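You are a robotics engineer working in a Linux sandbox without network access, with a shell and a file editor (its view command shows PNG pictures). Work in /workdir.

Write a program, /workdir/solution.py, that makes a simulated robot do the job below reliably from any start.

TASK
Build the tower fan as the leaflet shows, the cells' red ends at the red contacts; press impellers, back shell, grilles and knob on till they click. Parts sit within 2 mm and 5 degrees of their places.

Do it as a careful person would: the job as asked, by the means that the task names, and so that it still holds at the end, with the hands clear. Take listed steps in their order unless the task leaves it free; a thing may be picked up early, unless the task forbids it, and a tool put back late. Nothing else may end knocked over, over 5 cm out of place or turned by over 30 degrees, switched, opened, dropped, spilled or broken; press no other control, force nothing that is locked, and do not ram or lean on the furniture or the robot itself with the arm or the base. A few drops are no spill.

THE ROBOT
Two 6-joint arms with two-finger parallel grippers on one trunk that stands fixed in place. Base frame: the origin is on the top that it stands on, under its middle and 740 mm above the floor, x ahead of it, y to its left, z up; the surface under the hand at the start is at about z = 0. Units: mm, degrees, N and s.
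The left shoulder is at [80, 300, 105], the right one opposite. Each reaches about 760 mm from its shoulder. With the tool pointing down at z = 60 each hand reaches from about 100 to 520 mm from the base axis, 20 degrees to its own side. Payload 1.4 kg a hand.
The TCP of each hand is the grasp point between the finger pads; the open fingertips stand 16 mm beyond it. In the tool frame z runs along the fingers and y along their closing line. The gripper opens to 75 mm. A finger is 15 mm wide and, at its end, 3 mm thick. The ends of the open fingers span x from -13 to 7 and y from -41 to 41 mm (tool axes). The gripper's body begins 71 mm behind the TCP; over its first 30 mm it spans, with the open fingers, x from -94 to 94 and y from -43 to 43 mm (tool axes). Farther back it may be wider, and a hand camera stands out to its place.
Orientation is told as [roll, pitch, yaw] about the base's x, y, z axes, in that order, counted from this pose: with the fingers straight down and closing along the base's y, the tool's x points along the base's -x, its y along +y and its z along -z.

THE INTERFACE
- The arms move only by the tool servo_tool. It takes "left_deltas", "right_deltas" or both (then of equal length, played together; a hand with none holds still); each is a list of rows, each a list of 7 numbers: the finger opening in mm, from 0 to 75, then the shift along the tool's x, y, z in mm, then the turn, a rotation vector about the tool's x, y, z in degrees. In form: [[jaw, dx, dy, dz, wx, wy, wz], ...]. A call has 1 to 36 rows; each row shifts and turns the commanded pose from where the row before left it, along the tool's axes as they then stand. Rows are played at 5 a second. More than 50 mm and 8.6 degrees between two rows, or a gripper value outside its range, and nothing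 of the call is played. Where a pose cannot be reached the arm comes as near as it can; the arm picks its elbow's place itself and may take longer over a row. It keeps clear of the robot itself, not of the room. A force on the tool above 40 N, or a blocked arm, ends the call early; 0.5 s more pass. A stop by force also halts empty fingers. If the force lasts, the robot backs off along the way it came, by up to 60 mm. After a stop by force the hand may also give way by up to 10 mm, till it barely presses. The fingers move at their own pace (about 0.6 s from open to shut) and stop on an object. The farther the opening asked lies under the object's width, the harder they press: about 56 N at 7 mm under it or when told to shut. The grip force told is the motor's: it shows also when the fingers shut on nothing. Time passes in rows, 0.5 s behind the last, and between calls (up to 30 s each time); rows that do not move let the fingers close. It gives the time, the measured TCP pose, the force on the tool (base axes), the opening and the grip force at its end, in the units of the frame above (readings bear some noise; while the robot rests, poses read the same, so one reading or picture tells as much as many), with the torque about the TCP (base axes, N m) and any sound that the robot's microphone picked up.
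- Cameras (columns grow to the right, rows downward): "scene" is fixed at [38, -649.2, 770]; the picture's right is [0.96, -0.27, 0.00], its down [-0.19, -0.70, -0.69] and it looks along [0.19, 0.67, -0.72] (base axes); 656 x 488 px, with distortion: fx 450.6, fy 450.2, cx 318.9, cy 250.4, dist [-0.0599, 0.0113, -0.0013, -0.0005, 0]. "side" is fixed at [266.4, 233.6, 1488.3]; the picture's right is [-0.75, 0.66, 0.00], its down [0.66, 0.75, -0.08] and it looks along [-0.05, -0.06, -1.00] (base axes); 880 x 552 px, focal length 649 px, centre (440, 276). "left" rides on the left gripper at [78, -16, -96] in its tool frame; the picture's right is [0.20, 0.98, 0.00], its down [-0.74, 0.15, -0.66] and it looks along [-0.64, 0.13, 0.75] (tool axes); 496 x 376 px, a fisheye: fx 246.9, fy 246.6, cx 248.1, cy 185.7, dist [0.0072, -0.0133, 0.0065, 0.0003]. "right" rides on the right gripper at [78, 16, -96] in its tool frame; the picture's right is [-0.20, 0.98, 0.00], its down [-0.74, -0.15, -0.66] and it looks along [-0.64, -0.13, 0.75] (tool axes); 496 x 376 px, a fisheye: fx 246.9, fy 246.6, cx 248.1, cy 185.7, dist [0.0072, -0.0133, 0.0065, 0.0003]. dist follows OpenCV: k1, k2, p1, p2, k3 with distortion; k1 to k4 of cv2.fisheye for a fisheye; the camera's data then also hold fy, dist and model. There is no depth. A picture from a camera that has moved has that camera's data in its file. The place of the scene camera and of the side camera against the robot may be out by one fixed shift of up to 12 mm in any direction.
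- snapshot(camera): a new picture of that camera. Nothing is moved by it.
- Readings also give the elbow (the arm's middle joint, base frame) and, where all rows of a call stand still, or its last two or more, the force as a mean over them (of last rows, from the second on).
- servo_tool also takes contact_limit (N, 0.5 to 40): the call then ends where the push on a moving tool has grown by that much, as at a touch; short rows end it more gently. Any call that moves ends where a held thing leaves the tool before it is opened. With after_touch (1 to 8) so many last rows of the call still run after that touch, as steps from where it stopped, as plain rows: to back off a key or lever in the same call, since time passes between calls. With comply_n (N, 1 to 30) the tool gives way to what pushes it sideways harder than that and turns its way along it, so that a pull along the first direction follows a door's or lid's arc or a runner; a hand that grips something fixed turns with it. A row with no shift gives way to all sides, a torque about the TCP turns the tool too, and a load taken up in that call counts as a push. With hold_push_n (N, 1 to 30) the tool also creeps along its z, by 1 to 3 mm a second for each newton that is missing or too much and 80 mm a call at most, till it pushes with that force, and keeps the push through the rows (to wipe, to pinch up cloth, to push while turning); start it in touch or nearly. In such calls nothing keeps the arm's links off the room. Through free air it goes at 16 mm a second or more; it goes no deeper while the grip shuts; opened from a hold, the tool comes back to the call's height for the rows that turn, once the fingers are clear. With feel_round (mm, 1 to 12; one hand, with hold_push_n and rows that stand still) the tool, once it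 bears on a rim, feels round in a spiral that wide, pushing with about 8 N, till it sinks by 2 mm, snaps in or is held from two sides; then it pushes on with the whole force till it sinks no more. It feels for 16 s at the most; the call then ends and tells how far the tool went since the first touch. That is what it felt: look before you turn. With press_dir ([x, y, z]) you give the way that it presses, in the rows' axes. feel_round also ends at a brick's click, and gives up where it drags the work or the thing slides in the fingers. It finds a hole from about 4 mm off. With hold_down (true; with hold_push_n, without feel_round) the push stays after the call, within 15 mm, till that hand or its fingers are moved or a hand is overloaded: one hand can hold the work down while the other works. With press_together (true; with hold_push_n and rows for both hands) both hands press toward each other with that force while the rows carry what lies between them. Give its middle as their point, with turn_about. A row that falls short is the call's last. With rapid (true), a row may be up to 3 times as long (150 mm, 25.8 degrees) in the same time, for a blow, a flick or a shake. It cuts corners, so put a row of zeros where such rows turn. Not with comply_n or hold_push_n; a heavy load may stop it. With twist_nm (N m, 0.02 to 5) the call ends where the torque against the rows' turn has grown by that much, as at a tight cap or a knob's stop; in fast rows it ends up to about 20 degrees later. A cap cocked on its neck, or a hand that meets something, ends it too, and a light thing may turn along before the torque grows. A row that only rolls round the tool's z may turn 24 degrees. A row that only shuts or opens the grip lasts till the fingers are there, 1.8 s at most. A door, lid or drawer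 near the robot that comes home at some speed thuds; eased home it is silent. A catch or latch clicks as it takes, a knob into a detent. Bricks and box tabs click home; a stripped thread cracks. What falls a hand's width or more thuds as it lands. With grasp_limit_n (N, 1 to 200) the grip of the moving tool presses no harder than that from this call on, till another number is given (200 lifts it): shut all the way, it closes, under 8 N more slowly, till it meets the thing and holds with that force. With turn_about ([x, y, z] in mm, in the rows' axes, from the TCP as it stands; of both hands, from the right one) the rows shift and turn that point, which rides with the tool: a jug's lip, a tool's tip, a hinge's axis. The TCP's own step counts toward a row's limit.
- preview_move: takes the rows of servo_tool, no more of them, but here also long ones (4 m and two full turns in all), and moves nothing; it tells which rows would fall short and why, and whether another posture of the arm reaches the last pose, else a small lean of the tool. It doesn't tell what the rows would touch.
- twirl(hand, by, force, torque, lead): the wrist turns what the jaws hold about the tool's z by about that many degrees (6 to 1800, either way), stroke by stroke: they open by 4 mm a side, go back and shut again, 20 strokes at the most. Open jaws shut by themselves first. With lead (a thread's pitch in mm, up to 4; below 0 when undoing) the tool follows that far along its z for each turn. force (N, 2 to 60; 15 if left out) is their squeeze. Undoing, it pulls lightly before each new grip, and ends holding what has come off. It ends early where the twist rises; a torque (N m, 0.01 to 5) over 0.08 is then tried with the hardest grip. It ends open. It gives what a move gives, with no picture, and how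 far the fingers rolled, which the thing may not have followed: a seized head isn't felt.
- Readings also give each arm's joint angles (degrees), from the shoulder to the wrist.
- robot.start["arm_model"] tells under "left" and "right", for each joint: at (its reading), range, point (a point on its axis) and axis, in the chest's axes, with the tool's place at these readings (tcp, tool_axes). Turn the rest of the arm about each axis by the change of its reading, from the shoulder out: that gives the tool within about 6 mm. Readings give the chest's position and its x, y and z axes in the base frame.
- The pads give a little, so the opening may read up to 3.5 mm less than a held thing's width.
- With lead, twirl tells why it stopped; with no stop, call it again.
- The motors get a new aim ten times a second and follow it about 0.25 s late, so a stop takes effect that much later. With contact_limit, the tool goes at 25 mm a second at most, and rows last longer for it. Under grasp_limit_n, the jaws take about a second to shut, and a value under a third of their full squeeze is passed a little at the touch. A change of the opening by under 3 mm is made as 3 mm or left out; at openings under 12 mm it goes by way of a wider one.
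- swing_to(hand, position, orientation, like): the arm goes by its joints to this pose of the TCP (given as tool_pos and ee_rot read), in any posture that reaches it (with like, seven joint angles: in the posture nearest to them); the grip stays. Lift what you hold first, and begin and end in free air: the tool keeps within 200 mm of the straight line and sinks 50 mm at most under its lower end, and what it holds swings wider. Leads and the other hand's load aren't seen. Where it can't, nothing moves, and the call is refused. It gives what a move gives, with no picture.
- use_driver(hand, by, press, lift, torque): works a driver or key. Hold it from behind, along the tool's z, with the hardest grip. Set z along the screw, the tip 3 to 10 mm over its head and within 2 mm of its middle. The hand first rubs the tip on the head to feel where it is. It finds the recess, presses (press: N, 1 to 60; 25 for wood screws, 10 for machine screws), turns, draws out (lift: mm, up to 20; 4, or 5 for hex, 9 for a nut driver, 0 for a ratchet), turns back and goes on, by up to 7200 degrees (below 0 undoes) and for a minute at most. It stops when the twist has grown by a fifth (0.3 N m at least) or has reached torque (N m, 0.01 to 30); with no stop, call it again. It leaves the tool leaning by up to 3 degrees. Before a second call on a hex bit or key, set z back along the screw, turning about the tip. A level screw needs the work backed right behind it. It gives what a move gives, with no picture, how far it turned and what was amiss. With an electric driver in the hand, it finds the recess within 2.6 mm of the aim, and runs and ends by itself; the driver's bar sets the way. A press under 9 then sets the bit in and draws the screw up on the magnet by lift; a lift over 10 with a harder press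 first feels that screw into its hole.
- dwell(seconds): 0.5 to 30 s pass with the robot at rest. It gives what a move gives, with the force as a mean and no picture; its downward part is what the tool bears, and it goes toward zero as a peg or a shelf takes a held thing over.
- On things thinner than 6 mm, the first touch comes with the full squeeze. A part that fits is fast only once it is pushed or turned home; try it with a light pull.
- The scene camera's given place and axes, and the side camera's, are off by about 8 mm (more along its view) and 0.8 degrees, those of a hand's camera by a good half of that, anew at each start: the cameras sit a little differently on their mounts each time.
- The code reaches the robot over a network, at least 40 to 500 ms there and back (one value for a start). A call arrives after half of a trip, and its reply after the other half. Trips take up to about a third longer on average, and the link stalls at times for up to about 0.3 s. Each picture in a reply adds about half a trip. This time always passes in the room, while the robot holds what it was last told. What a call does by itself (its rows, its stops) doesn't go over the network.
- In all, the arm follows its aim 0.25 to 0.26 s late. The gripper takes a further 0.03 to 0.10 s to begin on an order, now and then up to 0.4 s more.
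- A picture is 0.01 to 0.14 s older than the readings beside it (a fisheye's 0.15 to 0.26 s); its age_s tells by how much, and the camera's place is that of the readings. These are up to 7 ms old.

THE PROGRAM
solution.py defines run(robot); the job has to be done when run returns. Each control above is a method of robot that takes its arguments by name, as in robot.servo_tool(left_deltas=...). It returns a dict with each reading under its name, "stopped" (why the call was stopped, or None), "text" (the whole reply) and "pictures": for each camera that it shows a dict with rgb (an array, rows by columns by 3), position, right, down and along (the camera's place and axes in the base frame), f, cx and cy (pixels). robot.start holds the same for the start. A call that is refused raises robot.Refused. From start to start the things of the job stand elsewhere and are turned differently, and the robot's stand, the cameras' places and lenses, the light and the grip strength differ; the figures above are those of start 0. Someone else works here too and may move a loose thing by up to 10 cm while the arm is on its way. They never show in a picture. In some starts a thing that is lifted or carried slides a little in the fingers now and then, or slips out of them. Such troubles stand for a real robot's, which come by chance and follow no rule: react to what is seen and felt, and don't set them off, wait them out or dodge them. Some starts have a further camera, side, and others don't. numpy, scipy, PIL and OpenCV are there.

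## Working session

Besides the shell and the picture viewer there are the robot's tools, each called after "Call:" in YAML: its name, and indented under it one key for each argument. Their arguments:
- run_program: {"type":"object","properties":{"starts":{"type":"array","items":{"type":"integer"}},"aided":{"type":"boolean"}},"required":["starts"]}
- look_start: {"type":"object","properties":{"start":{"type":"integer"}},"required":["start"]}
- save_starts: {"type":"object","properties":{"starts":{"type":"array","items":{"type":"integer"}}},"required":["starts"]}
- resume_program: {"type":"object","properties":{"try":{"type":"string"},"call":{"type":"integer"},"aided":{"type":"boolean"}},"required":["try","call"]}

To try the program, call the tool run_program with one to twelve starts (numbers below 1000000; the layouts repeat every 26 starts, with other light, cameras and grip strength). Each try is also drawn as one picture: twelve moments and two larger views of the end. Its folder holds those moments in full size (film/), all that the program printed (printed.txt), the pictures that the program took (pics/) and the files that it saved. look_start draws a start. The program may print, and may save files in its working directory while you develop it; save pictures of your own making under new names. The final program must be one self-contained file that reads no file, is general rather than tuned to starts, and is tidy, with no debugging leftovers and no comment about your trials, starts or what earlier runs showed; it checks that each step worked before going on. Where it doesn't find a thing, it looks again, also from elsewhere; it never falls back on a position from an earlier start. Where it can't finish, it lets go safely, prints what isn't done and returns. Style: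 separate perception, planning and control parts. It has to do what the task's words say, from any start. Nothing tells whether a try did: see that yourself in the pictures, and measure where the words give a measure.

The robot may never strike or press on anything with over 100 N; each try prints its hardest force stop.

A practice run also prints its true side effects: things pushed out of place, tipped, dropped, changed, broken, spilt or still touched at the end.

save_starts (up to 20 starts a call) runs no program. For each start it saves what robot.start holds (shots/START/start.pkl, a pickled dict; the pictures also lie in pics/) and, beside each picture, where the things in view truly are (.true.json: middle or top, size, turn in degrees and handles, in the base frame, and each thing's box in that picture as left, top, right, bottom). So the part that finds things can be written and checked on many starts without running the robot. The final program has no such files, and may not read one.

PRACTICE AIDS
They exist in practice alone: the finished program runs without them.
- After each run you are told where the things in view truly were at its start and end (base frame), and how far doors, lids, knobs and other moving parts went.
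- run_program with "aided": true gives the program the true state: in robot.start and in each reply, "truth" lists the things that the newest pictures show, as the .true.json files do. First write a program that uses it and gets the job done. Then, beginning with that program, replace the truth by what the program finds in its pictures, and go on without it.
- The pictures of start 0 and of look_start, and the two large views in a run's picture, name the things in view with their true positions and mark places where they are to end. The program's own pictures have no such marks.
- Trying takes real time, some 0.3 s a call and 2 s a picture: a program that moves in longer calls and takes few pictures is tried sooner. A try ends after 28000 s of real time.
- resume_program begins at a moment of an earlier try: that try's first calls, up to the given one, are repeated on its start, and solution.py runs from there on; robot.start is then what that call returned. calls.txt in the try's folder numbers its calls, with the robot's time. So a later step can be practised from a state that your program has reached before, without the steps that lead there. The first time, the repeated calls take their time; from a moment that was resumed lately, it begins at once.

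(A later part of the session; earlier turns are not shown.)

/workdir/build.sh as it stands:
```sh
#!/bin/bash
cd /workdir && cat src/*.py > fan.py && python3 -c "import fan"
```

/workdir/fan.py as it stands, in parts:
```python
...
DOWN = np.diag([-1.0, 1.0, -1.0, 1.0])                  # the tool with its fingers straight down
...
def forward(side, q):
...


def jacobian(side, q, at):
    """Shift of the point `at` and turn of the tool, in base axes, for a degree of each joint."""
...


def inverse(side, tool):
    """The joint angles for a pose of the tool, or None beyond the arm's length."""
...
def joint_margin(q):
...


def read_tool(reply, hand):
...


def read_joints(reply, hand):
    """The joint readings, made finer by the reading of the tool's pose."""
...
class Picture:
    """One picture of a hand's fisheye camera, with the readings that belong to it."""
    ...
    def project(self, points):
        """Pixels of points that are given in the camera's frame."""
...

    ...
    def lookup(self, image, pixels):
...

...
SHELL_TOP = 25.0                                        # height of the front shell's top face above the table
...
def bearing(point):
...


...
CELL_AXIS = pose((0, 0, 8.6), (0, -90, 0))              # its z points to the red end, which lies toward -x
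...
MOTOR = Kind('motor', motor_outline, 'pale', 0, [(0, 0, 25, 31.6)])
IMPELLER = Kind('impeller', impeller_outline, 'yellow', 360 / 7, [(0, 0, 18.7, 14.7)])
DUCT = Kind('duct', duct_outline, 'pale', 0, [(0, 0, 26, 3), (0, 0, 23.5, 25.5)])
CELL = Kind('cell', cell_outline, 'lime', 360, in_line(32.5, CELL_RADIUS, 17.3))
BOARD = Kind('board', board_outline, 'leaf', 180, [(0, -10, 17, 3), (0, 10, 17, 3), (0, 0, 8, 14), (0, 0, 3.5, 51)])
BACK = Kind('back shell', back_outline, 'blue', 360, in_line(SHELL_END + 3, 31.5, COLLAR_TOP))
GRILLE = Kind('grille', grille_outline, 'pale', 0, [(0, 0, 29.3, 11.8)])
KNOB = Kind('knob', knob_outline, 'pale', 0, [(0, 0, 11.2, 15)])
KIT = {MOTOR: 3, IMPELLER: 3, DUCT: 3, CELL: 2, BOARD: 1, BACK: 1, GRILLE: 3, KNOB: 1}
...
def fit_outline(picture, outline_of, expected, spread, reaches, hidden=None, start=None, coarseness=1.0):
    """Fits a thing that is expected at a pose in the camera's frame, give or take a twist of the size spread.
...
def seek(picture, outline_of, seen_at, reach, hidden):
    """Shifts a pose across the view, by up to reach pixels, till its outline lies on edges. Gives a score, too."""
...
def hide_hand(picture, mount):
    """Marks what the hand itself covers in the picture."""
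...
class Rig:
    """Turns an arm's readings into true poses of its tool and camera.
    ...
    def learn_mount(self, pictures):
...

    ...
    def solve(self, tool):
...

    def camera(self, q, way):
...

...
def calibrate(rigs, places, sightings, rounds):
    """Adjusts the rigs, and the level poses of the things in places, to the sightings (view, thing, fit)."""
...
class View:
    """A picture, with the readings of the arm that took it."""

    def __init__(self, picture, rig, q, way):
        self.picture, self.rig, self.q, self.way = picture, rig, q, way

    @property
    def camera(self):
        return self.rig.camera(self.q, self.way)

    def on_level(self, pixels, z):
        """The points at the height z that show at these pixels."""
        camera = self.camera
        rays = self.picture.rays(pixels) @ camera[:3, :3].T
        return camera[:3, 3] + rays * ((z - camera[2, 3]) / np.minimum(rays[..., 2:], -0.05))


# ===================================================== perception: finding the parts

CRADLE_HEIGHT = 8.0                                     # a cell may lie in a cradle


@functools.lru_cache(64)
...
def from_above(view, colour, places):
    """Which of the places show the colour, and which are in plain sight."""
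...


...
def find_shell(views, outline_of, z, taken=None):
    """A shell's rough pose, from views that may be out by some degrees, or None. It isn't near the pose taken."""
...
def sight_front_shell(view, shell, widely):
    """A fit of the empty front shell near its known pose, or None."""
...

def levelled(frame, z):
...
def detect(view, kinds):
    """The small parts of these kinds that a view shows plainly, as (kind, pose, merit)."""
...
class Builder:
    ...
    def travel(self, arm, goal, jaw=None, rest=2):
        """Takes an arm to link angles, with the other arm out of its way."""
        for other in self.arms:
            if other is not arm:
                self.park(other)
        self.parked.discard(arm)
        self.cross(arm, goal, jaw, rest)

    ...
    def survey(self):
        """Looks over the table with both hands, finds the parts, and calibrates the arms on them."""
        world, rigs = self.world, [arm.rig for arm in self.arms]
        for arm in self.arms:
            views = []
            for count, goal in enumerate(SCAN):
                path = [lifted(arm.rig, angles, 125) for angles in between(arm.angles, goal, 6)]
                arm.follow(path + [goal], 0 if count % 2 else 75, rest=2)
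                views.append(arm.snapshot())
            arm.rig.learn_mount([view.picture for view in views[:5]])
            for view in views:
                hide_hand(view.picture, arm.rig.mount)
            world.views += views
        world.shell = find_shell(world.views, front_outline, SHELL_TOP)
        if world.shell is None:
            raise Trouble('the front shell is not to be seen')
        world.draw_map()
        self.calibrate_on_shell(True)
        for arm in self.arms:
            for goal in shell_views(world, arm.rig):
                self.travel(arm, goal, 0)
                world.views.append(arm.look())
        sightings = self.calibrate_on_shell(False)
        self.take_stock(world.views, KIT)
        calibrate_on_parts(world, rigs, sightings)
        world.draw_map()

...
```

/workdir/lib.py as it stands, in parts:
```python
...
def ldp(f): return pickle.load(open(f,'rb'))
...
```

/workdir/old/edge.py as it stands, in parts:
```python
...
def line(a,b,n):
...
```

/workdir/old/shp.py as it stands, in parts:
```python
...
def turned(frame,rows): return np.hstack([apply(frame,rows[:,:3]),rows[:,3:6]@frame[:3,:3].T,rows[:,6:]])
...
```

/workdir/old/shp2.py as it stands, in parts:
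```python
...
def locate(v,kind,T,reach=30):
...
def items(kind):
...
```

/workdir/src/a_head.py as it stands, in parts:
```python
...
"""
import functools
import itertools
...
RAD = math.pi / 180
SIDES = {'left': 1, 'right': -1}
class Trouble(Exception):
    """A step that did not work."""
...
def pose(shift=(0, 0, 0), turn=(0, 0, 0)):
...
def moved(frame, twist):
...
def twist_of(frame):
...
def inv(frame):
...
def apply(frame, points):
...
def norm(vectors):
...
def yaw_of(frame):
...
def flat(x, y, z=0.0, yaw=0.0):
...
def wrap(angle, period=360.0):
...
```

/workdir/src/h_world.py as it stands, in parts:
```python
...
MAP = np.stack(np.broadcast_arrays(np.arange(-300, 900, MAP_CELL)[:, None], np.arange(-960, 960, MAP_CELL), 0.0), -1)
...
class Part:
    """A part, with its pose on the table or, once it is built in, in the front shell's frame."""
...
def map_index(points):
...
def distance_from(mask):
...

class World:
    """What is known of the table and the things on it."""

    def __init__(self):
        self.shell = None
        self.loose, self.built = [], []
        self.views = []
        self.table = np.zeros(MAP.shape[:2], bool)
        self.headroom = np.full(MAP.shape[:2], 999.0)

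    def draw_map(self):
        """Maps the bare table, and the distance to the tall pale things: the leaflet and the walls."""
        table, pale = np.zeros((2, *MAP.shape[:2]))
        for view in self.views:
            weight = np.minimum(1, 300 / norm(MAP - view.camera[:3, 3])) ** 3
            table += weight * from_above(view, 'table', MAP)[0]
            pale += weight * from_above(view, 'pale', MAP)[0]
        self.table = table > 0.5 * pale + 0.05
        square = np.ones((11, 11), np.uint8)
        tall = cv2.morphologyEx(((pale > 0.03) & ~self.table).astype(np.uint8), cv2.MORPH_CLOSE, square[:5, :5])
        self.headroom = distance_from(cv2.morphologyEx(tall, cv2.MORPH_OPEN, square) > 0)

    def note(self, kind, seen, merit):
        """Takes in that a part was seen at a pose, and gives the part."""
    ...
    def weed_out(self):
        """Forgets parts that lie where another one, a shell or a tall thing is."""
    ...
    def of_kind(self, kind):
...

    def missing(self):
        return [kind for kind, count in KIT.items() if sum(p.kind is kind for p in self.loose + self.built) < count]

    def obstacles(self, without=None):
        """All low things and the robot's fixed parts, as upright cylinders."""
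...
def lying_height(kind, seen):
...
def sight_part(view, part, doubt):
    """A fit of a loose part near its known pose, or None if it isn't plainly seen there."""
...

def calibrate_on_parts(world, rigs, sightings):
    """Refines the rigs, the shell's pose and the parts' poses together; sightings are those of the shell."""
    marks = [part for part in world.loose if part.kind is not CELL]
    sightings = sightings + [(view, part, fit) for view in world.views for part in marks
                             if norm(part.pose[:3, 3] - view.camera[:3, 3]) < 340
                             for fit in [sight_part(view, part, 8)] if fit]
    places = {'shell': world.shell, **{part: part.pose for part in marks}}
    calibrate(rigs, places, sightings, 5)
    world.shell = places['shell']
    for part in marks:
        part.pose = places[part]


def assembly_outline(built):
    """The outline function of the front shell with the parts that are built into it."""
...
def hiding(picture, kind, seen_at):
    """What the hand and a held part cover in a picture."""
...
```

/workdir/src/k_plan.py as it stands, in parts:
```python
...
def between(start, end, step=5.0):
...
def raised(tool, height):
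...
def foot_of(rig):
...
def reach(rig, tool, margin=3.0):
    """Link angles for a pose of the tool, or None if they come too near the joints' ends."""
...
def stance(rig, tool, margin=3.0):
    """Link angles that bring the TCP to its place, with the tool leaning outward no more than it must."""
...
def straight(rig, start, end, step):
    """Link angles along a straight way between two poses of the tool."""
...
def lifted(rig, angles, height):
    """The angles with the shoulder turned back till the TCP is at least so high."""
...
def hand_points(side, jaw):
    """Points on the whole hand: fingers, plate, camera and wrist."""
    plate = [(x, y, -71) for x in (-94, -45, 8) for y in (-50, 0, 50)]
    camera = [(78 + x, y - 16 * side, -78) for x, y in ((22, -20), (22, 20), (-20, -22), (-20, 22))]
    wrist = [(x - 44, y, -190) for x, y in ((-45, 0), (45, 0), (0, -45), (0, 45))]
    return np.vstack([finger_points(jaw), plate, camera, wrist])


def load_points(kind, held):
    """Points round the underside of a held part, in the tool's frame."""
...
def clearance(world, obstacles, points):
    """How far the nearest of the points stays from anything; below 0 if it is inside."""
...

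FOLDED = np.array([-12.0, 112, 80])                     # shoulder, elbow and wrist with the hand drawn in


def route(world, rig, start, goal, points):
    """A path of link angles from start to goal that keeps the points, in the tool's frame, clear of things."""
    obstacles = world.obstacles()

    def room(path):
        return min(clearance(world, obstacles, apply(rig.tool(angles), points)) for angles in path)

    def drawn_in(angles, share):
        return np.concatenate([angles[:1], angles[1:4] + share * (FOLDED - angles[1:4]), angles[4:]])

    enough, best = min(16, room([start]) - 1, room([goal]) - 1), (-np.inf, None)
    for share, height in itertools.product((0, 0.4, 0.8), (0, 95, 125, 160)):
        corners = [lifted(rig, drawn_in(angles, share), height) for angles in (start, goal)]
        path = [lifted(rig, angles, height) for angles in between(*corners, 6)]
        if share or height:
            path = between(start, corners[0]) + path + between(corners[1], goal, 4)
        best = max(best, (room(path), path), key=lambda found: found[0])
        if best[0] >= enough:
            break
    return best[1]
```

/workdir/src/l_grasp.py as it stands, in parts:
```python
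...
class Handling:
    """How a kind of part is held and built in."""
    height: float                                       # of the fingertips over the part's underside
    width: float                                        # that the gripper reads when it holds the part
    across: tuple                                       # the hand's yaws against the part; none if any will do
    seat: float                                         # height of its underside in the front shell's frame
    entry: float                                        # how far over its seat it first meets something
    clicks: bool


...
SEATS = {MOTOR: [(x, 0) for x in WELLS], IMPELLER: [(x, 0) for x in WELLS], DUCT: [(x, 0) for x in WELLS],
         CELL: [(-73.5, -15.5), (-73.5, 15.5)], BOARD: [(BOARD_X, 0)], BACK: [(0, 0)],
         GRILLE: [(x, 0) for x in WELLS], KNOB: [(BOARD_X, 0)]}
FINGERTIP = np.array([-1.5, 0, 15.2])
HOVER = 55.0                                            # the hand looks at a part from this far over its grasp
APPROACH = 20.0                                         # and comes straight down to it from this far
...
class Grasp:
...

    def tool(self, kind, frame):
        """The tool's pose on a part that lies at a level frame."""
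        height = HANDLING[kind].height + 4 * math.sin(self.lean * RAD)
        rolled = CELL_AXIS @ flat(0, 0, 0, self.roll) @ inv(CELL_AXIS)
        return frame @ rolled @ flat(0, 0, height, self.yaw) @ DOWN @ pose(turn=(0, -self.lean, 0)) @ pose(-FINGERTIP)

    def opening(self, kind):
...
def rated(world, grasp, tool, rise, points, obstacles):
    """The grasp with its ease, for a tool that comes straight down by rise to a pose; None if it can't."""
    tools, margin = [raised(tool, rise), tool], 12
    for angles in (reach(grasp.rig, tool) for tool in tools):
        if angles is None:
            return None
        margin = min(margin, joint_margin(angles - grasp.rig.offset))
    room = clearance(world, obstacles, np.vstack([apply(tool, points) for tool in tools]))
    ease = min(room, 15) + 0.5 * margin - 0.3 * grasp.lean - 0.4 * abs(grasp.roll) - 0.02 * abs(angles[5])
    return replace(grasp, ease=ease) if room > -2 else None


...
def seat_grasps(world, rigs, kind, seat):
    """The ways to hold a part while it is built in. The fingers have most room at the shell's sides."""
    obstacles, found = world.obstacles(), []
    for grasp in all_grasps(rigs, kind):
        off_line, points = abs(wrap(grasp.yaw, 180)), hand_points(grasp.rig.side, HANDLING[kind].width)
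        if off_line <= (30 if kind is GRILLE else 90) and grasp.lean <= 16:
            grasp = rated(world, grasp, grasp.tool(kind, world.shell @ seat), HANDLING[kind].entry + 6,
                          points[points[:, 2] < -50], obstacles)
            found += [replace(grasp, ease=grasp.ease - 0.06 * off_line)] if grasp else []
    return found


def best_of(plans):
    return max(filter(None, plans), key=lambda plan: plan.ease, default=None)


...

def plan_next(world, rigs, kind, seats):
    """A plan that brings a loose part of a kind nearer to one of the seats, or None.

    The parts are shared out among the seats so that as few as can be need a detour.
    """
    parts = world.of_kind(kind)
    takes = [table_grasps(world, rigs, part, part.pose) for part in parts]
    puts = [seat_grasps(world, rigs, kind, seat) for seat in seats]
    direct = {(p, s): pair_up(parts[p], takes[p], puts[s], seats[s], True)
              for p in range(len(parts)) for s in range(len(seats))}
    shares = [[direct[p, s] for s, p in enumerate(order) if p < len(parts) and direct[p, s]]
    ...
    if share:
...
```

View /workdir/v/a.png

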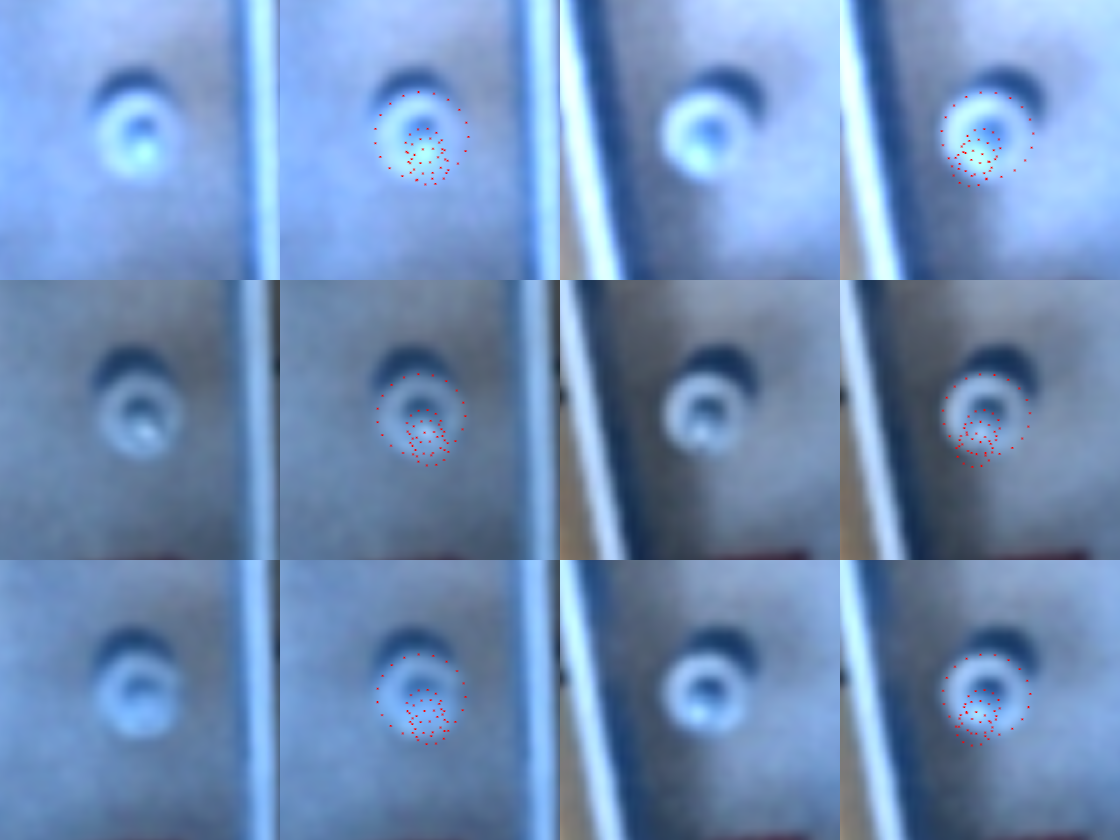

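```bash
cd /workdir && export OMP_NUM_THREADS=1 && python3 - <<'E'
import re
def sub(f,a,b):
    s=open(f).read(); assert s.count(a)==1,(f,a,s.count(a)); open(f,'w').write(s.replace(a,b))
f='src/h_world.py'
sub(f,"""        self.headroom = np.full(MAP.shape[:2], 999.0)
""","""        self.headroom = np.full(MAP.shape[:2], 999.0)
        self.doubt = (abs(MAP - (320, 0, 0)) < (340, 760, 1)).all(2) * 1.0   # where a part may lie unseen
""")
sub(f,"""        self.headroom = distance_from(cv2.morphologyEx(tall, cv2.MORPH_OPEN, square) > 0)
""","""        tall = cv2.morphologyEx(tall, cv2.MORPH_OPEN, square) > 0
        self.headroom = distance_from(tall) - distance_from(~tall)

    def take_stock(self, view):
        \"\"\"Takes in the small parts that a view shows, and forgets those in whose place it shows bare table.\"\"\"
        for part in list(self.loose):
            spots = apply(part.pose, [(x + radius * 0.6 * math.cos(angle), y + radius * 0.6 * math.sin(angle), top / 2)
                                      for x, y, radius, top in part.kind.bodies for angle in range(6)])
            if from_above(view, 'table', spots)[0].mean() > 0.9 and in_view(view.picture, view.camera, spots).min() > 0.9:
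                self.lose(part, part.pose)
        self.doubt *= 1 - 0.8 * in_view(view.picture, view.camera, MAP)
        for found in detect(view, KIT):
            self.note(*found)
        self.weed_out()

    def lose(self, part, frame):
        \"\"\"Takes in that a part is somewhere round a frame, or farther off.\"\"\"
        self.loose = [other for other in self.loose if other is not part]
        self.doubt += 0.1 * (self.doubt > 0) + 3 * (norm(MAP - frame[:3, 3]) < 140)
""")
sub(f,"""    def missing(self):
        return [kind for kind, count in KIT.items() if sum(p.kind is kind for p in self.loose + self.built) < count]

""","")
sub(f,"""class World:""","""def in_view(picture, camera, places):
    \"\"\"How well, from 0 to 1, a camera at a pose shows each of the places.\"\"\"
    points = apply(inv(camera), places)
    return np.clip((370 - norm(points)) / 120, 0, 1) * (picture.lookup(picture.hidden, picture.project(points)) == 0)


class World:""")
sub(f,"""def calibrate_on_parts(""","""def locate(view, part, doubt):
    \"\"\"The level pose of a loose part as a close view shows it, or None.\"\"\"
    fit = sight_part(view, part, doubt)
    if fit is None:
        return None
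    seen, eye, fits = view.camera @ fit.seen_at, view.camera[:3, 3], []
    for z in (0, CRADLE_HEIGHT) if part.kind is CELL else (0,):
        there = flat(*eye + (seen[:3, 3] - eye) * (z - eye[2]) / (seen[2, 3] - eye[2]), yaw_of(seen))
        fits.append(fit_outline(view.picture, part.kind.outline, inv(view.camera) @ there, (3, 3, 1, 0.4, 0.4, 3),
                                (4, 3, 2, 2)))
    seen = view.camera @ max(fits, key=lambda fit: fit.matched).seen_at
    return levelled(seen, seen[2, 3])


def calibrate_on_parts(""")
f='src/k_plan.py'
sub(f,"for y in (-50, 0, 50)]","for y in (-44, 0, 44)]")
sub(f,"""    for share, height in itertools.product((0, 0.4, 0.8), (0, 95, 125, 160)):
        corners = [lifted(rig, drawn_in(angles, share), height) for angles in (start, goal)]
        path = [lifted(rig, angles, height) for angles in between(*corners, 6)]
        if share or height:
            path = between(start, corners[0]) + path + between(corners[1], goal, 4)
""","""    for share, extra in itertools.product((0, 0.4, 0.8), (0, 25, 50, 80)):
        height = TRAVEL_HEIGHT + points[:, 2].max() + extra
        corners = [lifted(rig, drawn_in(angles, share), height) for angles in (start, goal)]
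        path = [lifted(rig, angles, height) for angles in between(*corners, 6)]
        path = between(start, corners[0]) + path + between(corners[1], goal, 4)
""")
sub(f,"""FOLDED = np.array([-12.0, 112, 80])                     # shoulder, elbow and wrist with the hand drawn in
""","""FOLDED = np.array([-12.0, 112, 80])                     # shoulder, elbow and wrist with the hand drawn in
TRAVEL_HEIGHT = 58.0                                    # over the tallest loose part
""")
open(f,'a').write('''def parking(world, rig):
    """Link angles with the arm folded, and swung outward as far as there is room."""
    for swing in range(-50, 1, 10):
        angles = np.array([swing, *FOLDED, 90, 0]) + rig.offset
        if world.headroom[map_index(apply(rig.tool(angles), hand_points(rig.side, 75)))].min() > 35:
            break
    return angles


def shell_views(world, rig):
    """Link angles for a few close views of the front shell, from different sides."""
    along = np.clip(apply(inv(world.shell), (*foot_of(rig), 0))[0], -100, 100)
    for spin, shift, height in ((70, 60, 115), (20, 0, 100), (-40, 60, 105), (-85, 0, 100)):
        away = apply(world.shell, (along + shift * rig.side, 0, 0))[:2] - foot_of(rig)
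        place = foot_of(rig) + away * min(1, 440 / norm(away))
        yield stance(rig, flat(*place, height, bearing(away) + spin * rig.side) @ DOWN)


def best_view(world, rigs):
    """The rig and link angles for the view that shows most of what is in doubt."""
    places, doubt = MAP[::2, ::2], (world.doubt * (world.headroom > 0))[::2, ::2]
    obstacles, best = world.obstacles(), (-1, None, None)
    for rig in rigs:
        picture = next(view.picture for view in reversed(world.views) if view.rig is rig)
        for heading, away, spin in itertools.product(range(-80, 81, 20), (200, 300, 400, 500), (-100, -50, 0, 50, 100)):
            angles = stance(rig, flat(*foot_of(rig), 125, heading) @ flat(away, 0, 0, spin) @ DOWN, 6)
            if angles is not None and clearance(world, obstacles, apply(rig.tool(angles), hand_points(rig.side, 0))) > 25:
                gain = (doubt * in_view(picture, rig.tool(angles) @ rig.mount, places)).sum()
                best = max(best, (gain, rig, angles), key=lambda found: found[0])
    return best[1:]


''')
f='src/l_grasp.py'
s=open(f).read()
a=s.index("    entry: float"); b=s.index("SEATS = ")
s=s[:a]+'''    clear: float                                        # this far over its seat it is clear of everything
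    entry: float                                        # and this far over it a close fit begins
    slack: float                                        # how far off it may be aimed there
    clicks: bool


HANDLING = {
    MOTOR: Handling(20, 48.7, (), -15.1, 19.5, 15.1, 0.8, False),
    IMPELLER: Handling(5, 33.0, (), 16.4, 12, 7, 0.8, True),
    DUCT: Handling(10.5, 47.0, (), 11.3, 24, 5.5, 0.8, False),
    CELL: Handling(5.8, 16.4, (0, 180), -3.9, 17, 12.5, 0.6, False),
    BOARD: Handling(7.5, 12.8, (0, 90, 180, 270), -2.3, 16, 6.5, 0.5, False),
    BACK: Handling(17, 59.6, (0, 180), 0.8, 54, 13, 0.8, True),
    GRILLE: Handling(4.3, 56.6, (), 40, 15, 3, 0.8, True),
    KNOB: Handling(5, 20.5, (), 40, 14, 9, 0.6, True),
}
'''+s[b:]
open(f,'w').write(s)
sub(f,"""    def tool(self, kind, frame):
        \"\"\"The tool's pose on a part that lies at a level frame.\"\"\"
        height = HANDLING[kind].height + 4 * math.sin(self.lean * RAD)
        rolled = CELL_AXIS @ flat(0, 0, 0, self.roll) @ inv(CELL_AXIS)
        return frame @ rolled @ flat(0, 0, height, self.yaw) @ DOWN @ pose(turn=(0, -self.lean, 0)) @ pose(-FINGERTIP)
""","""    @property
    def rolled(self):
        return CELL_AXIS @ flat(0, 0, 0, self.roll) @ inv(CELL_AXIS)

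    def tool(self, kind, frame):
        \"\"\"The tool's pose on a part that lies at a level frame.\"\"\"
        tips = frame @ self.rolled @ flat(0, 0, HANDLING[kind].height + 4 * math.sin(self.lean * RAD), self.yaw)
        return tips @ DOWN @ pose(turn=(0, -self.lean, 0)) @ pose(-FINGERTIP)

    def placing(self, kind, held, frame):
        \"\"\"The tool's pose that brings a part to a frame; held is the part's true pose in the tool's frame.\"\"\"
        turn = yaw_of(inv(frame @ self.rolled) @ self.tool(kind, frame) @ held)
        if HANDLING[kind].across:
            turn = kind.period * round(turn / kind.period)
        return frame @ self.rolled @ flat(0, 0, 0, turn) @ inv(held)
""")
sub(f,"""    ease = min(room, 15) + 0.5 * margin - 0.3 * grasp.lean - 0.4 * abs(grasp.roll) - 0.02 * abs(angles[5])
    return replace(grasp, ease=ease) if room > -2 else None""","""    ease = min(room, 15, 4 * room) + 0.5 * margin - 0.3 * grasp.lean - 0.4 * abs(grasp.roll) - 0.02 * abs(angles[5])
    return replace(grasp, ease=ease) if room > -12 else None""")
sub(f,"HANDLING[kind].entry + 6,","HANDLING[kind].clear + 4,")
sub(f,"""def best_of(""","""def free_seats(world, kind):
    seats = [flat(x, y, HANDLING[kind].seat) for x, y in SEATS[kind]]
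    return [seat for seat in seats
            if not any(part.kind is kind and norm((part.pose - seat)[:2, 3]) < 10 for part in world.built)]


def best_of(""")
sub(f,"def plan_next(world, rigs, kind, seats):","def plan_next(world, rigs, kind):")
sub(f,"to one of the seats, or None","to a free seat, or None")
sub(f,"    parts = world.of_kind(kind)\n","    parts, seats = world.of_kind(kind), free_seats(world, kind)\n")
E
cat > src/m_arm.py <<'E'
# ================================================================ control: one arm

FRICTION = np.array([0.35, 0.93, 0.93, 0.68, 0.65, 0.6])    # how far each joint trails its aim
STIFFNESS = np.array([80, 80, 80, 10, 10, 10]) * RAD        # N m for a degree


class Arm:
    """Moves one arm by its joints, allowing for their offsets, play and friction."""

    def __init__(self, robot, hand):
        self.robot, self.hand, self.side = robot, hand, SIDES[hand]
        self.reply = robot.start
        self.aim = read_tool(robot.start, hand)
        self.q = read_joints(robot.start, hand)
        self.rig = Rig(self.side, self.q)
        self.way, self.bias = np.zeros(6), np.array([0, 0, -0.2, 0, 0, 0])
        self.jaw = 75.0
        self.load = None
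        self.clicked = False

    @property
    def angles(self):
        return self.rig.angles(self.q, self.way)

    @property
    def tool(self):
        return self.rig.tool(self.angles)

    @property
    def width(self):
        return self.reply[self.hand + '_grip_width']

    def snapshot(self):
        picture = Picture(self.robot.snapshot(camera=self.hand)['pictures'][self.hand], self.width)
        return View(picture, self.rig, self.q, self.way)

    def look(self):
        view = self.snapshot()
        hide_hand(view.picture, self.rig.mount)
        return view

    def rows_to(self, aims):
        """A row for each aim, which are joint readings, and more rows where one would be too long."""
        rows, tool, last = [], self.aim, inverse(self.side, self.aim)
        for aim in aims:
            step = twist_of(inv(tool) @ forward(self.side, aim))
            count = 1 + int(max(norm(step[:3]) / 45, norm(step[3:]) / 8))
            for part in range(1, count + 1):
                before, tool = tool, forward(self.side, last + (aim - last) * part / count)
                rows.append([self.jaw] + twist_of(inv(before) @ tool).tolist())
            last = aim
        return rows

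    def send(self, aims, jaw=None):
        self.jaw = self.jaw if jaw is None else float(np.clip(jaw, 0, 75))
        rows = self.rows_to(aims)
        for first in range(0, len(rows), 36):
            self.reply = self.robot.servo_tool(**{self.hand + '_deltas': rows[first:first + 36]})
            self.clicked |= any(sound in str(self.reply.get('heard')) for sound in ('snap', 'click'))
            cause = self.reply['stopped'] or next((key for key in self.reply if 'out of reach' in key), None)
            if cause:
                self.aim_here()
                raise Trouble(f'the {self.hand} arm was stopped: {cause}')
        self.aim = forward(self.side, aims[-1])
        self.take_readings(aims)

    def aim_here(self):
        """After a stop it isn't known where the arm is aimed; a swing to where it stands settles that."""
        self.aim = read_tool(self.reply, self.hand)
        with contextlib.suppress(self.robot.Refused):
            self.reply = self.robot.swing_to(hand=self.hand, position=list(self.reply[self.hand + '_tool_pos']),
                                             orientation=list(self.reply[self.hand + '_ee_rot']),
                                             like=list(self.reply[self.hand + '_joint angles']))
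        self.take_readings([])

    def take_readings(self, aims):
        """Reads the joints, and works out from the aims on the way which way each of them last turned."""
        q, turns, before = read_joints(self.reply, self.hand), [], self.q
        for aim in aims:
            turns.append(np.clip(before, aim - self.bias - FRICTION - 0.3, aim - self.bias + FRICTION + 0.3) - before)
            before = before + turns[-1]
        for turn in turns + [np.where(abs(before - self.q) > 0.3, 0, q - before)]:
            self.way = np.clip(self.way + np.where(abs(turn) > 0.06, turn, 0) / 0.15, -1, 1)
        self.q = q

    def aims_for(self, path):
        """Aims that lead the links through the angles of a path. Joints that need not turn are left at rest."""
        aims, last, way, lead = [], self.angles, self.way, np.zeros(6)
        for angles in path:
            turns = abs(angles - last) > 0.12
            way = np.where(turns, np.sign(angles - last), way)
            last, lead = np.where(turns, angles, last), np.where(turns, way * FRICTION, lead)
            aims.append(np.where(lead != 0, angles - self.rig.offset + self.rig.play * way + lead, self.q) + self.bias)
        return aims

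    def follow(self, path, jaw=None, rest=1, free=True):
        """Moves along a path of link angles. In free air it learns from how far off it ends."""
        start, aims = self.angles, self.aims_for(path)
        self.send(aims + aims[-1:] * rest, jaw)
        if free and rest:
            run = abs(path[-1] - (path[-3] if len(path) > 2 else start)) > 0.5
            self.bias = np.clip(self.bias + 0.15 * run * np.clip(path[-1] - self.angles, -0.5, 0.5), -0.6, 0.6)

    def go_straight(self, tool, step=12, free=True):
        self.follow(straight(self.rig, self.tool, tool, step), free=free)

    def rise(self, height):
        self.go_straight(raised(self.tool, height), 8, False)

    def grip(self, jaw):
        """Opens or shuts the fingers, and lets up on whatever the hand presses."""
        self.send([self.q + self.bias], jaw)

    def lower(self, tool, slack):
        """Comes straight down to a pose, and tries again till its height is right within slack."""
        allowance = 0.0
        for _ in range(7):
            self.go_straight(raised(tool, allowance), 5, False)
            miss = (self.tool - tool)[:3, 3]
            if abs(miss[2]) < slack and norm(miss[:2]) < 3.5:
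                return
            allowance = np.clip(allowance - 0.35 * miss[2], -3, 3)
            self.go_straight(raised(tool, 9), 5)
        raise Trouble(f'the {self.hand} hand does not get down to its place')

    def sinking(self):
        """The joints' turns that lower the tool by a millimetre."""
        return np.linalg.solve(jacobian(self.side, self.angles, self.tool[:3, 3]), [0, 0, -1, 0, 0, 0])

    def settle(self, tool):
        """Comes closely to a pose near by. Each joint backs off first, since it can't make a very small step."""
        goal = reach(self.rig, tool, 1.0)
        if goal is None:
            raise Trouble(f'the {self.hand} arm does not reach its place')
        back = 4 * self.sinking()
        back = np.where(abs(back) > 0.1, np.sign(back), np.where(self.way < 0, -1, 1)) * np.maximum(abs(back), 0.9)
        for _ in range(5):
            miss = twist_of(inv(tool) @ self.tool)
            if norm(miss[:2]) < 2.2 and abs(miss[2]) < 2 and norm(miss[3:]) < 1:
                return
            self.follow([goal - back] * 2 + [goal - back / 2, goal])

    def dipped(self, held, depth):
        """The links' angles when the shoulder alone has lowered a frame that is held in the tool by a depth."""
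        slope = jacobian(self.side, self.angles, (self.tool @ held)[:3, 3])[2, 1]
        return self.angles - np.eye(6)[1] * depth / slope

    def miss(self, held, frame, span):
        """By how much a held frame would miss another if the shoulder lowered it: x, y, and the turn at span mm."""
        at = self.rig.tool(self.dipped(held, (self.tool @ held - frame)[2, 3])) @ held
        return np.array([*(frame - at)[:2, 3], wrap(yaw_of(frame) - yaw_of(at)) * RAD * span])

    def trim(self, held, frame, span, slack):
        """Turns the wrist, in several tries, till a held frame would miss another by less than slack."""
        allowance = np.zeros(6)
        for _ in range(12):
            miss = self.miss(held, frame, span)
            miss[2] *= abs(miss[2]) > 0.7 * slack
            slope = jacobian(self.side, self.angles, (self.tool @ held)[:3, 3])[[0, 1, 5], 3:]
            slope[2] *= RAD * max(span, 1)
            turn = np.linalg.solve(slope, miss)
            turn = np.append(np.zeros(3), turn * (abs(turn) * norm(slope.T) > 0.7 * slack))
            if norm(miss) < slack or not turn.any():
                return
            goal = self.angles + turn
            first, last = self.aims_for([goal - np.sign(turn) * np.where(abs(turn) < 0.5, 0.9, 0.2), goal])
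            self.send([first] * 2 + [last + allowance * (turn != 0)] * 2)
            allowance += 0.25 * (turn != 0) * (goal - self.angles)

    def press(self, held, force):
        """Presses a frame that is held in the tool straight down."""
        torques = -force * jacobian(self.side, self.angles, (self.tool @ held)[:3, 3])[2] / RAD / 1000
        lead = np.sign(self.sinking()) * (abs(self.sinking()) > 0.02) * FRICTION / 2
        self.send([self.q + self.bias + lead + torques / STIFFNESS] * 3)


E
cat > src/n_job.py <<'E'
# ================================================= control: moving and looking about

SCAN = np.array([[10, 7, 95, 72, 60, 95], [-14, 8, 84, 74, 79, 85], [20, 8, 92, 75, 90, 20], [-4, 10, 90, 84, 106, -32],
                 [14, -12, 125, 83, 138, -80], [29, -13, 127, 74, 136, -103]], float)


class Workplace:
    """Both arms, and what they know of the room."""

    def __init__(self, robot):
        self.world = World()
        self.arms = [Arm(robot, hand) for hand in SIDES]
        self.rigs = [arm.rig for arm in self.arms]
        self.parked = set()

    def arm_of(self, rig):
        return self.arms[self.rigs.index(rig)]

    def cross(self, arm, goal, jaw, rest):
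        if goal is None:
            raise Trouble(f'the {arm.hand} arm does not reach its place')
        points = hand_points(arm.side, max(jaw or 0, arm.width))
        if arm.load:
            points = np.vstack([points, load_points(arm.load.part.kind, arm.load.held)])
        arm.follow(route(self.world, arm.rig, arm.angles, goal, points), jaw, rest)

    def park(self, arm):
        if arm not in self.parked:
            self.cross(arm, parking(self.world, arm.rig), None, 0)
            self.parked.add(arm)

    def travel(self, arm, goal, jaw=None):
        """Takes an arm to link angles, with the other arm out of its way."""
        for other in self.arms:
            if other is not arm:
                self.park(other)
        self.parked.discard(arm)
        self.cross(arm, goal, jaw, 2)

    def survey(self):
        """Looks over the table with both hands, finds the parts, and calibrates the arms on them."""
        world = self.world
        for arm in self.arms:
            views = []
            for count, goal in enumerate(SCAN):
                path = [lifted(arm.rig, angles, 125) for angles in between(arm.angles, goal, 6)]
                arm.follow(path + [goal], 0 if count % 2 else 75, rest=2)
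                views.append(arm.snapshot())
            arm.rig.learn_mount([view.picture for view in views[:5]])
            for view in views:
                hide_hand(view.picture, arm.rig.mount)
            world.views += views
        world.shell = find_shell(world.views, front_outline, SHELL_TOP)
        if world.shell is None:
            raise Trouble('the front shell is not to be seen')
        world.draw_map()
        self.calibrate_on_shell(True)
        self.calibrate_on_shell(False)
        for arm in self.arms:
            for goal in shell_views(world, arm.rig):
                self.travel(arm, goal, 0)
                world.views.append(arm.look())
        sightings = self.calibrate_on_shell(False)
        self.seek_back_shell(world.views)
        for view in world.views:
            world.take_stock(view)
        calibrate_on_parts(world, self.rigs, sightings)
        world.draw_map()

    def calibrate_on_shell(self, widely):
        world = self.world
        sightings = [(view, 'shell', fit) for view in world.views
                     for fit in [sight_front_shell(view, world.shell, widely)] if fit]
        places = {'shell': world.shell}
        calibrate(self.rigs, places, sightings, 5)
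        world.shell = places['shell']
        return sightings

    def seek_back_shell(self, views):
        back = find_shell(views, back_outline, 0, self.world.shell)
        if back is not None:
            self.world.note(BACK, back, 9)

    def search(self, kind):
        """Looks from place to place till a loose part of a kind is known."""
        for _ in range(25):
            if self.world.of_kind(kind):
                return
            rig, goal = best_view(self.world, self.rigs)
            self.travel(self.arm_of(rig), goal, 0)
            view = self.arm_of(rig).look()
            if kind is BACK:
                self.seek_back_shell([view])
            self.world.take_stock(view)
        raise Trouble(f'no {kind.name} is to be seen')


# ================================================================== control: the job

NUDGES = [(0, 0), (1, 0), (-1, 0), (0, 1), (0, -1), (1.6, 0.8), (-1.6, -0.8), (1.6, -0.8), (-1.6, 0.8)]
SEATED = 2.6                                            # a part that is no higher over its seat has gone in


@dataclass
class Load:
    """A held part, with its pose in the tool's frame as it was gripped and as it was last seen."""
    part: Part
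    grasp: Grasp
    gripped: np.ndarray
    held: np.ndarray
    support: float = 0.0


class Builder(Workplace):
    """Takes the parts one by one and builds them in."""

    def __init__(self, robot):
        super().__init__(robot)
        self.shell = None                               # the front shell's pose as the working arm last saw it

    def build(self):
        self.survey()
        for kind, count in KIT.items():
            for _ in range(5 + 4 * count):
                if not free_seats(self.world, kind):
                    break
                self.search(kind)
                try:
                    self.advance(kind)
                except Trouble as trouble:
                    print(f'Trying again: {trouble}.')
                    self.recover()
            if free_seats(self.world, kind):
                raise Trouble(f'a {kind.name} could not be built in')

    def advance(self, kind):
        """Builds in a part of a kind, or moves it to where it can be taken for that."""
        plan = plan_next(self.world, self.rigs, kind)
        if plan is None:
            for part in self.world.of_kind(kind):
                part.barred.clear()
            raise Trouble(f'no way is left to take a {kind.name}')
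        arm = self.arm_of(plan.take.rig)
        self.take(arm, plan.part, plan.take)
        if plan.seated:
            self.insert(arm, plan)
            self.check_seated(arm, plan)
        else:
            plan.part.barred.clear()
            self.put_down(arm, plan.put, plan.frame)

    def recover(self):
        """Gets the hands free and clear after a step that did not work."""
        for arm in self.arms:
            if arm.load and arm.width < HANDLING[arm.load.part.kind].width - 7:
                self.world.lose(arm.load.part, levelled(arm.tool, 0))
                arm.load = None
            if arm not in self.parked and arm.tool[2, 3] < 115:
                arm.rise(min(55, 120 - arm.tool[2, 3]))
            if arm.load:
                self.put_down(arm, arm.load.grasp, arm.load.part.pose)

    # ------------------------------------------------------------ on the table

    def take(self, arm, part, grasp):
        """Grasps a part that lies on the table, and lifts it."""
        kind, how = part.kind, HANDLING[part.kind]
        self.travel(arm, stance(arm.rig, raised(grasp.tool(kind, part.pose), HOVER)), grasp.opening(kind))
        view = arm.look()
        self.world.take_stock(view)
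        seen, tool = self.aim_at(view, part, grasp, 18)
        part.barred.append(grasp)
        arm.go_straight(raised(tool, APPROACH), 15)
        seen, tool = self.aim_at(arm.look(), part, grasp, 4)
        arm.lower(tool, 1.3 if kind is CELL else 2)
        held = inv(arm.tool) @ seen @ grasp.rolled
        held[1, 3] = 0
        arm.grip(0)
        width = arm.width
        if abs(width - how.width) > 3.5:
            arm.grip(grasp.opening(kind))
            raise Trouble(f'the fingers shut to {width} mm on the {kind.name}')
        arm.load = Load(part, grasp, held, held)
        self.world.loose.remove(part)
        arm.rise(25)
        self.sight_load(arm, arm.look())

    def aim_at(self, view, part, grasp, doubt):
        """A loose part's pose as a view shows it, and the tool's pose on it."""
        seen = locate(view, part, doubt) if part in self.world.loose else None
        if seen is None:
            self.world.lose(part, part.pose)
            raise Trouble(f'the {part.kind.name} is not where it was')
        frame = seen if HANDLING[part.kind].across else flat(*seen[:3, 3], yaw_of(part.pose))
        shift = twist_of(inv(part.pose) @ frame)
        part.pose = levelled(seen, lying_height(part.kind, seen))
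        if norm(shift[:2]) > 12 or abs(shift[5]) > 10:
            raise Trouble(f'the {part.kind.name} has moved')
        return seen, grasp.tool(part.kind, frame)

    def put_down(self, arm, grasp, frame):
        """Puts the held part down at a frame on the table."""
        load, kind = arm.load, arm.load.part.kind
        self.travel(arm, stance(arm.rig, raised(grasp.placing(kind, load.held, frame), 35)))
        self.sight_load(arm, arm.look())
        tool = grasp.placing(kind, load.held, frame)
        arm.go_straight(raised(tool, 7), 10)
        self.sink(arm, tool, -1.5)
        load.part.pose = levelled(arm.tool @ load.held @ inv(grasp.rolled), frame[2, 3])
        self.world.loose.append(load.part)
        self.let_go(arm, grasp.opening(kind))

    def sink(self, arm, tool, low, entry=math.inf):
        """Lowers the held part in light steps toward a pose of the tool, till it is that low over it or stops.

        Down to the height entry only the shoulder turns, which keeps the part best in line. Gives the height.
        """
        held, stalls = arm.load.held, 0
        height = ((arm.tool - tool) @ held)[2, 3]
        while height > low and stalls < 2:
            if height > entry - 1.5 > 0:
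                arm.follow([arm.dipped(held, max(4, height - entry + 2.5))], rest=2, free=False)
            else:
                arm.go_straight(raised(tool, height - 4 - 1.5 * stalls), 2.5, False)
            height, before = ((arm.tool - tool) @ held)[2, 3], height
            stalls = stalls + 1 if before - height < 1 else 0
        return height

    def let_go(self, arm, jaw):
        arm.grip(0)
        arm.load = None
        arm.grip(jaw)
        arm.rise(40)

    def sight_load(self, arm, view):
        """Updates the pose of the held part, which may have slid in the fingers, from a view."""
        load, picture, outline = arm.load, view.picture, arm.load.part.kind.outline
        expected = inv(arm.rig.mount) @ load.gripped
        start = expected if load.part.kind is BACK else seek(picture, outline, expected, 8, picture.hidden)[1]
        fit = fit_outline(picture, outline, expected, (2.5, 2.5, 1.2, 0.7, 0.7, 6), (6, 5, 4, 3, 2, 2, 2), start=start)
        load.held, load.support = arm.rig.mount @ fit.seen_at, fit.support
        return fit

    # ------------------------------------------------------------ in the shell

    def insert(self, arm, plan):
        """Lowers the held part into its seat and presses it home. Where it catches, it tries a little aside."""
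        kind, how = plan.part.kind, HANDLING[plan.part.kind]
        self.shell = self.world.shell
        tool = raised(plan.put.placing(kind, arm.load.held, self.shell @ plan.frame), how.clear)
        if kind is BACK:
            self.look_past(arm, tool)
        self.travel(arm, stance(arm.rig, raised(tool, 12)))
        tool = self.sight_seat(arm, plan)
        arm.go_straight(raised(tool, how.clear), 5)
        arm.settle(raised(tool, how.clear))
        arm.clicked = False
        for nudge in NUDGES:
            if not 2 < (arm.tool - tool)[2, 3] - how.entry < 7:
                arm.go_straight(raised(tool, how.entry + 4.5), 6)
            tool = self.line_up(arm, plan, nudge)
            if self.sink(arm, tool, 1, how.entry) < SEATED + how.clicks and self.press_home(arm, how.clicks):
                return
        raise Trouble(f'the {kind.name} does not go in')

    def look_past(self, arm, tool):
        """Looks at the assembly from a little aside, since the held back shell would hide it."""
        points, obstacles = hand_points(arm.side, 60), self.world.obstacles()
        sides = [pose(side * 50 * self.shell[:3, 1]) @ raised(tool, 4) for side in (-1, 1)]
        aside = max(sides, key=lambda side: min(20, clearance(self.world, obstacles, apply(side, points)))
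                    + min(10, joint_margin(arm.rig.solve(side))))
        self.travel(arm, stance(arm.rig, aside))
        view = arm.look()
        self.sight_load(arm, view)
        self.sight_assembly(arm, view)

    def sight_assembly(self, arm, view):
        """Updates the front shell's pose from a view, unless too little of it shows."""
        world, hidden = self.world, view.picture.hidden
        if arm.load:
            hidden = hiding(view.picture, arm.load.part.kind, inv(arm.rig.mount) @ arm.load.held)
        fit = fit_outline(view.picture, assembly_outline(world.built), inv(view.camera) @ world.shell,
                          (2, 2, 1, 0.4, 0.4, 0.5), (8, 6, 4, 3, 2, 2), hidden)
        if fit.shown > 0.1 and fit.support > 0.6:
            self.shell = view.camera @ fit.seen_at
            world.shell = moved(world.shell, twist_of(inv(world.shell) @ self.shell) * (0.2, 0.2, 0, 0, 0, 0.2))
        return fit

    def sight_seat(self, arm, plan):
        """Looks at the held part and the assembly, and gives the tool's pose that seats the part."""
        view = arm.look()
        self.sight_load(arm, view)
        self.sight_assembly(arm, view)
        return plan.put.placing(plan.part.kind, arm.load.held, self.shell @ plan.frame)

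    def line_up(self, arm, plan, nudge):
        """Brings the held part closely over its seat, moved by a nudge. Gives the tool's pose that seats it there."""
        kind, how = plan.part.kind, HANDLING[plan.part.kind]
        span = max(math.hypot(x, y) + radius for x, y, radius, _ in kind.bodies) if how.across else 0
        for looks in range(4):
            tool = pose(self.shell[:3, :2] @ nudge) @ self.sight_seat(arm, plan)
            held = arm.load.held
            entry = raised(tool, how.entry) @ held
            if norm(arm.miss(held, entry, span)) < how.slack:
                break
            arm.trim(held, entry, span, 0.75 * how.slack)
        return tool

    def press_home(self, arm, clicks):
        """Presses the held part down; one that clicks, harder and harder till it does. Tells whether it is home."""
        for force in (14, 18, 22, 26, 30, 33) if clicks else (5,):
            if not arm.clicked:
                arm.press(arm.load.held, force)
        arm.grip(0)
        return arm.clicked or not clicks

    def check_seated(self, arm, plan):
        """Lets go of a part that has gone in, and looks whether it sits in its place."""
        kind = plan.part.kind
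        self.sight_seat(arm, plan)
        seat = flat(*plan.frame[:3, 3], yaw_of(inv(self.shell) @ arm.tool @ arm.load.held))
        self.let_go(arm, arm.width + (7 if kind is CELL else 11))
        view = arm.look()
        self.world.built.append(Part(kind, plan.frame if HANDLING[kind].across else seat))
        return view

    def finish(self):
        for arm in self.arms:
            self.park(arm)


def run(robot):
    builder = Builder(robot)
    try:
        builder.build()
        print('The fan is built.')
    except Trouble as trouble:
        print(f'Not done: {trouble}.')
    builder.finish()
E
sed -i 's/^import functools/import contextlib\nimport functools/' src/a_head.py; ./build.sh
```

```text
(no output)
```

```bash
cd /workdir && df -h . | tail -1; du -sh runs; ls runs/012_start0 | head -30 | tr '\n' ' '; ls runs/012_start0/pics | wc -l; ls runs/012_start0/pics | head -8; free -g | head -2; tail -3 runs/012_start0/calls.txt | cut -c1-200; cat runs/012_start0/pics/$(ls runs/012_start0/pics | grep json | sed -n 12p) | head -c 700; python3 -c "
import lib; D=lib.ldp('runs/012_start0/log.pkl'); print(len(D['log']),[l['n'] for l in D['log']][:8], D['log'][0]['pic'].keys())"
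```

```text
/dev/vda        252G  3.7G   78G   5% /
1011M	runs
calls.txt ck_101_215.10.pkl ck_130_272.50.pkl ck_175_341.50.pkl ck_206_391.90.pkl ck_258_463.00.pkl ck_297_513.90.pkl ck_323_556.40.pkl ck_353_597.90.pkl ck_393_658.20.pkl ck_394_659.10.pkl ck_395_660.00.pkl ck_429_706.60.pkl ck_437_718.40.pkl ck_43_120.20.pkl ck_474_775.20.pkl ck_515_835.00.pkl ck_72_168.50.pkl film film.png log.pkl notes.txt pics printed.txt solution.py 224
000_left.json
000_left.png
000_right.json
000_right.png
000_scene.json
000_scene.png
000_side.json
000_side.png
               total        used        free      shared  buff/cache   available
Mem:               3           0           3           0           0           3
513 833.9 s servo_tool
514 834.1 s snapshot
515 835.0 s servo_tool
{"position": [418.1, -254.5, 304.7], "right": [0.9098, -0.346, 0.229], "down": [-0.4145, -0.7817, 0.4661], "along": [0.0178, -0.519, -0.8546], "f": 246.9, "cx": 248.1, "cy": 185.7, "fy": 246.6, "dist": [0.0072, -0.0133, 0.0065, 0.0003], "model": "fisheye", "age_s": 0.19}108 [2, 4, 6, 8, 10, 12, 14, 16] dict_keys(['position', 'right', 'down', 'along', 'f', 'cx', 'cy', 'fy', 'dist', 'model', 'age_s', 'rgb'])
```

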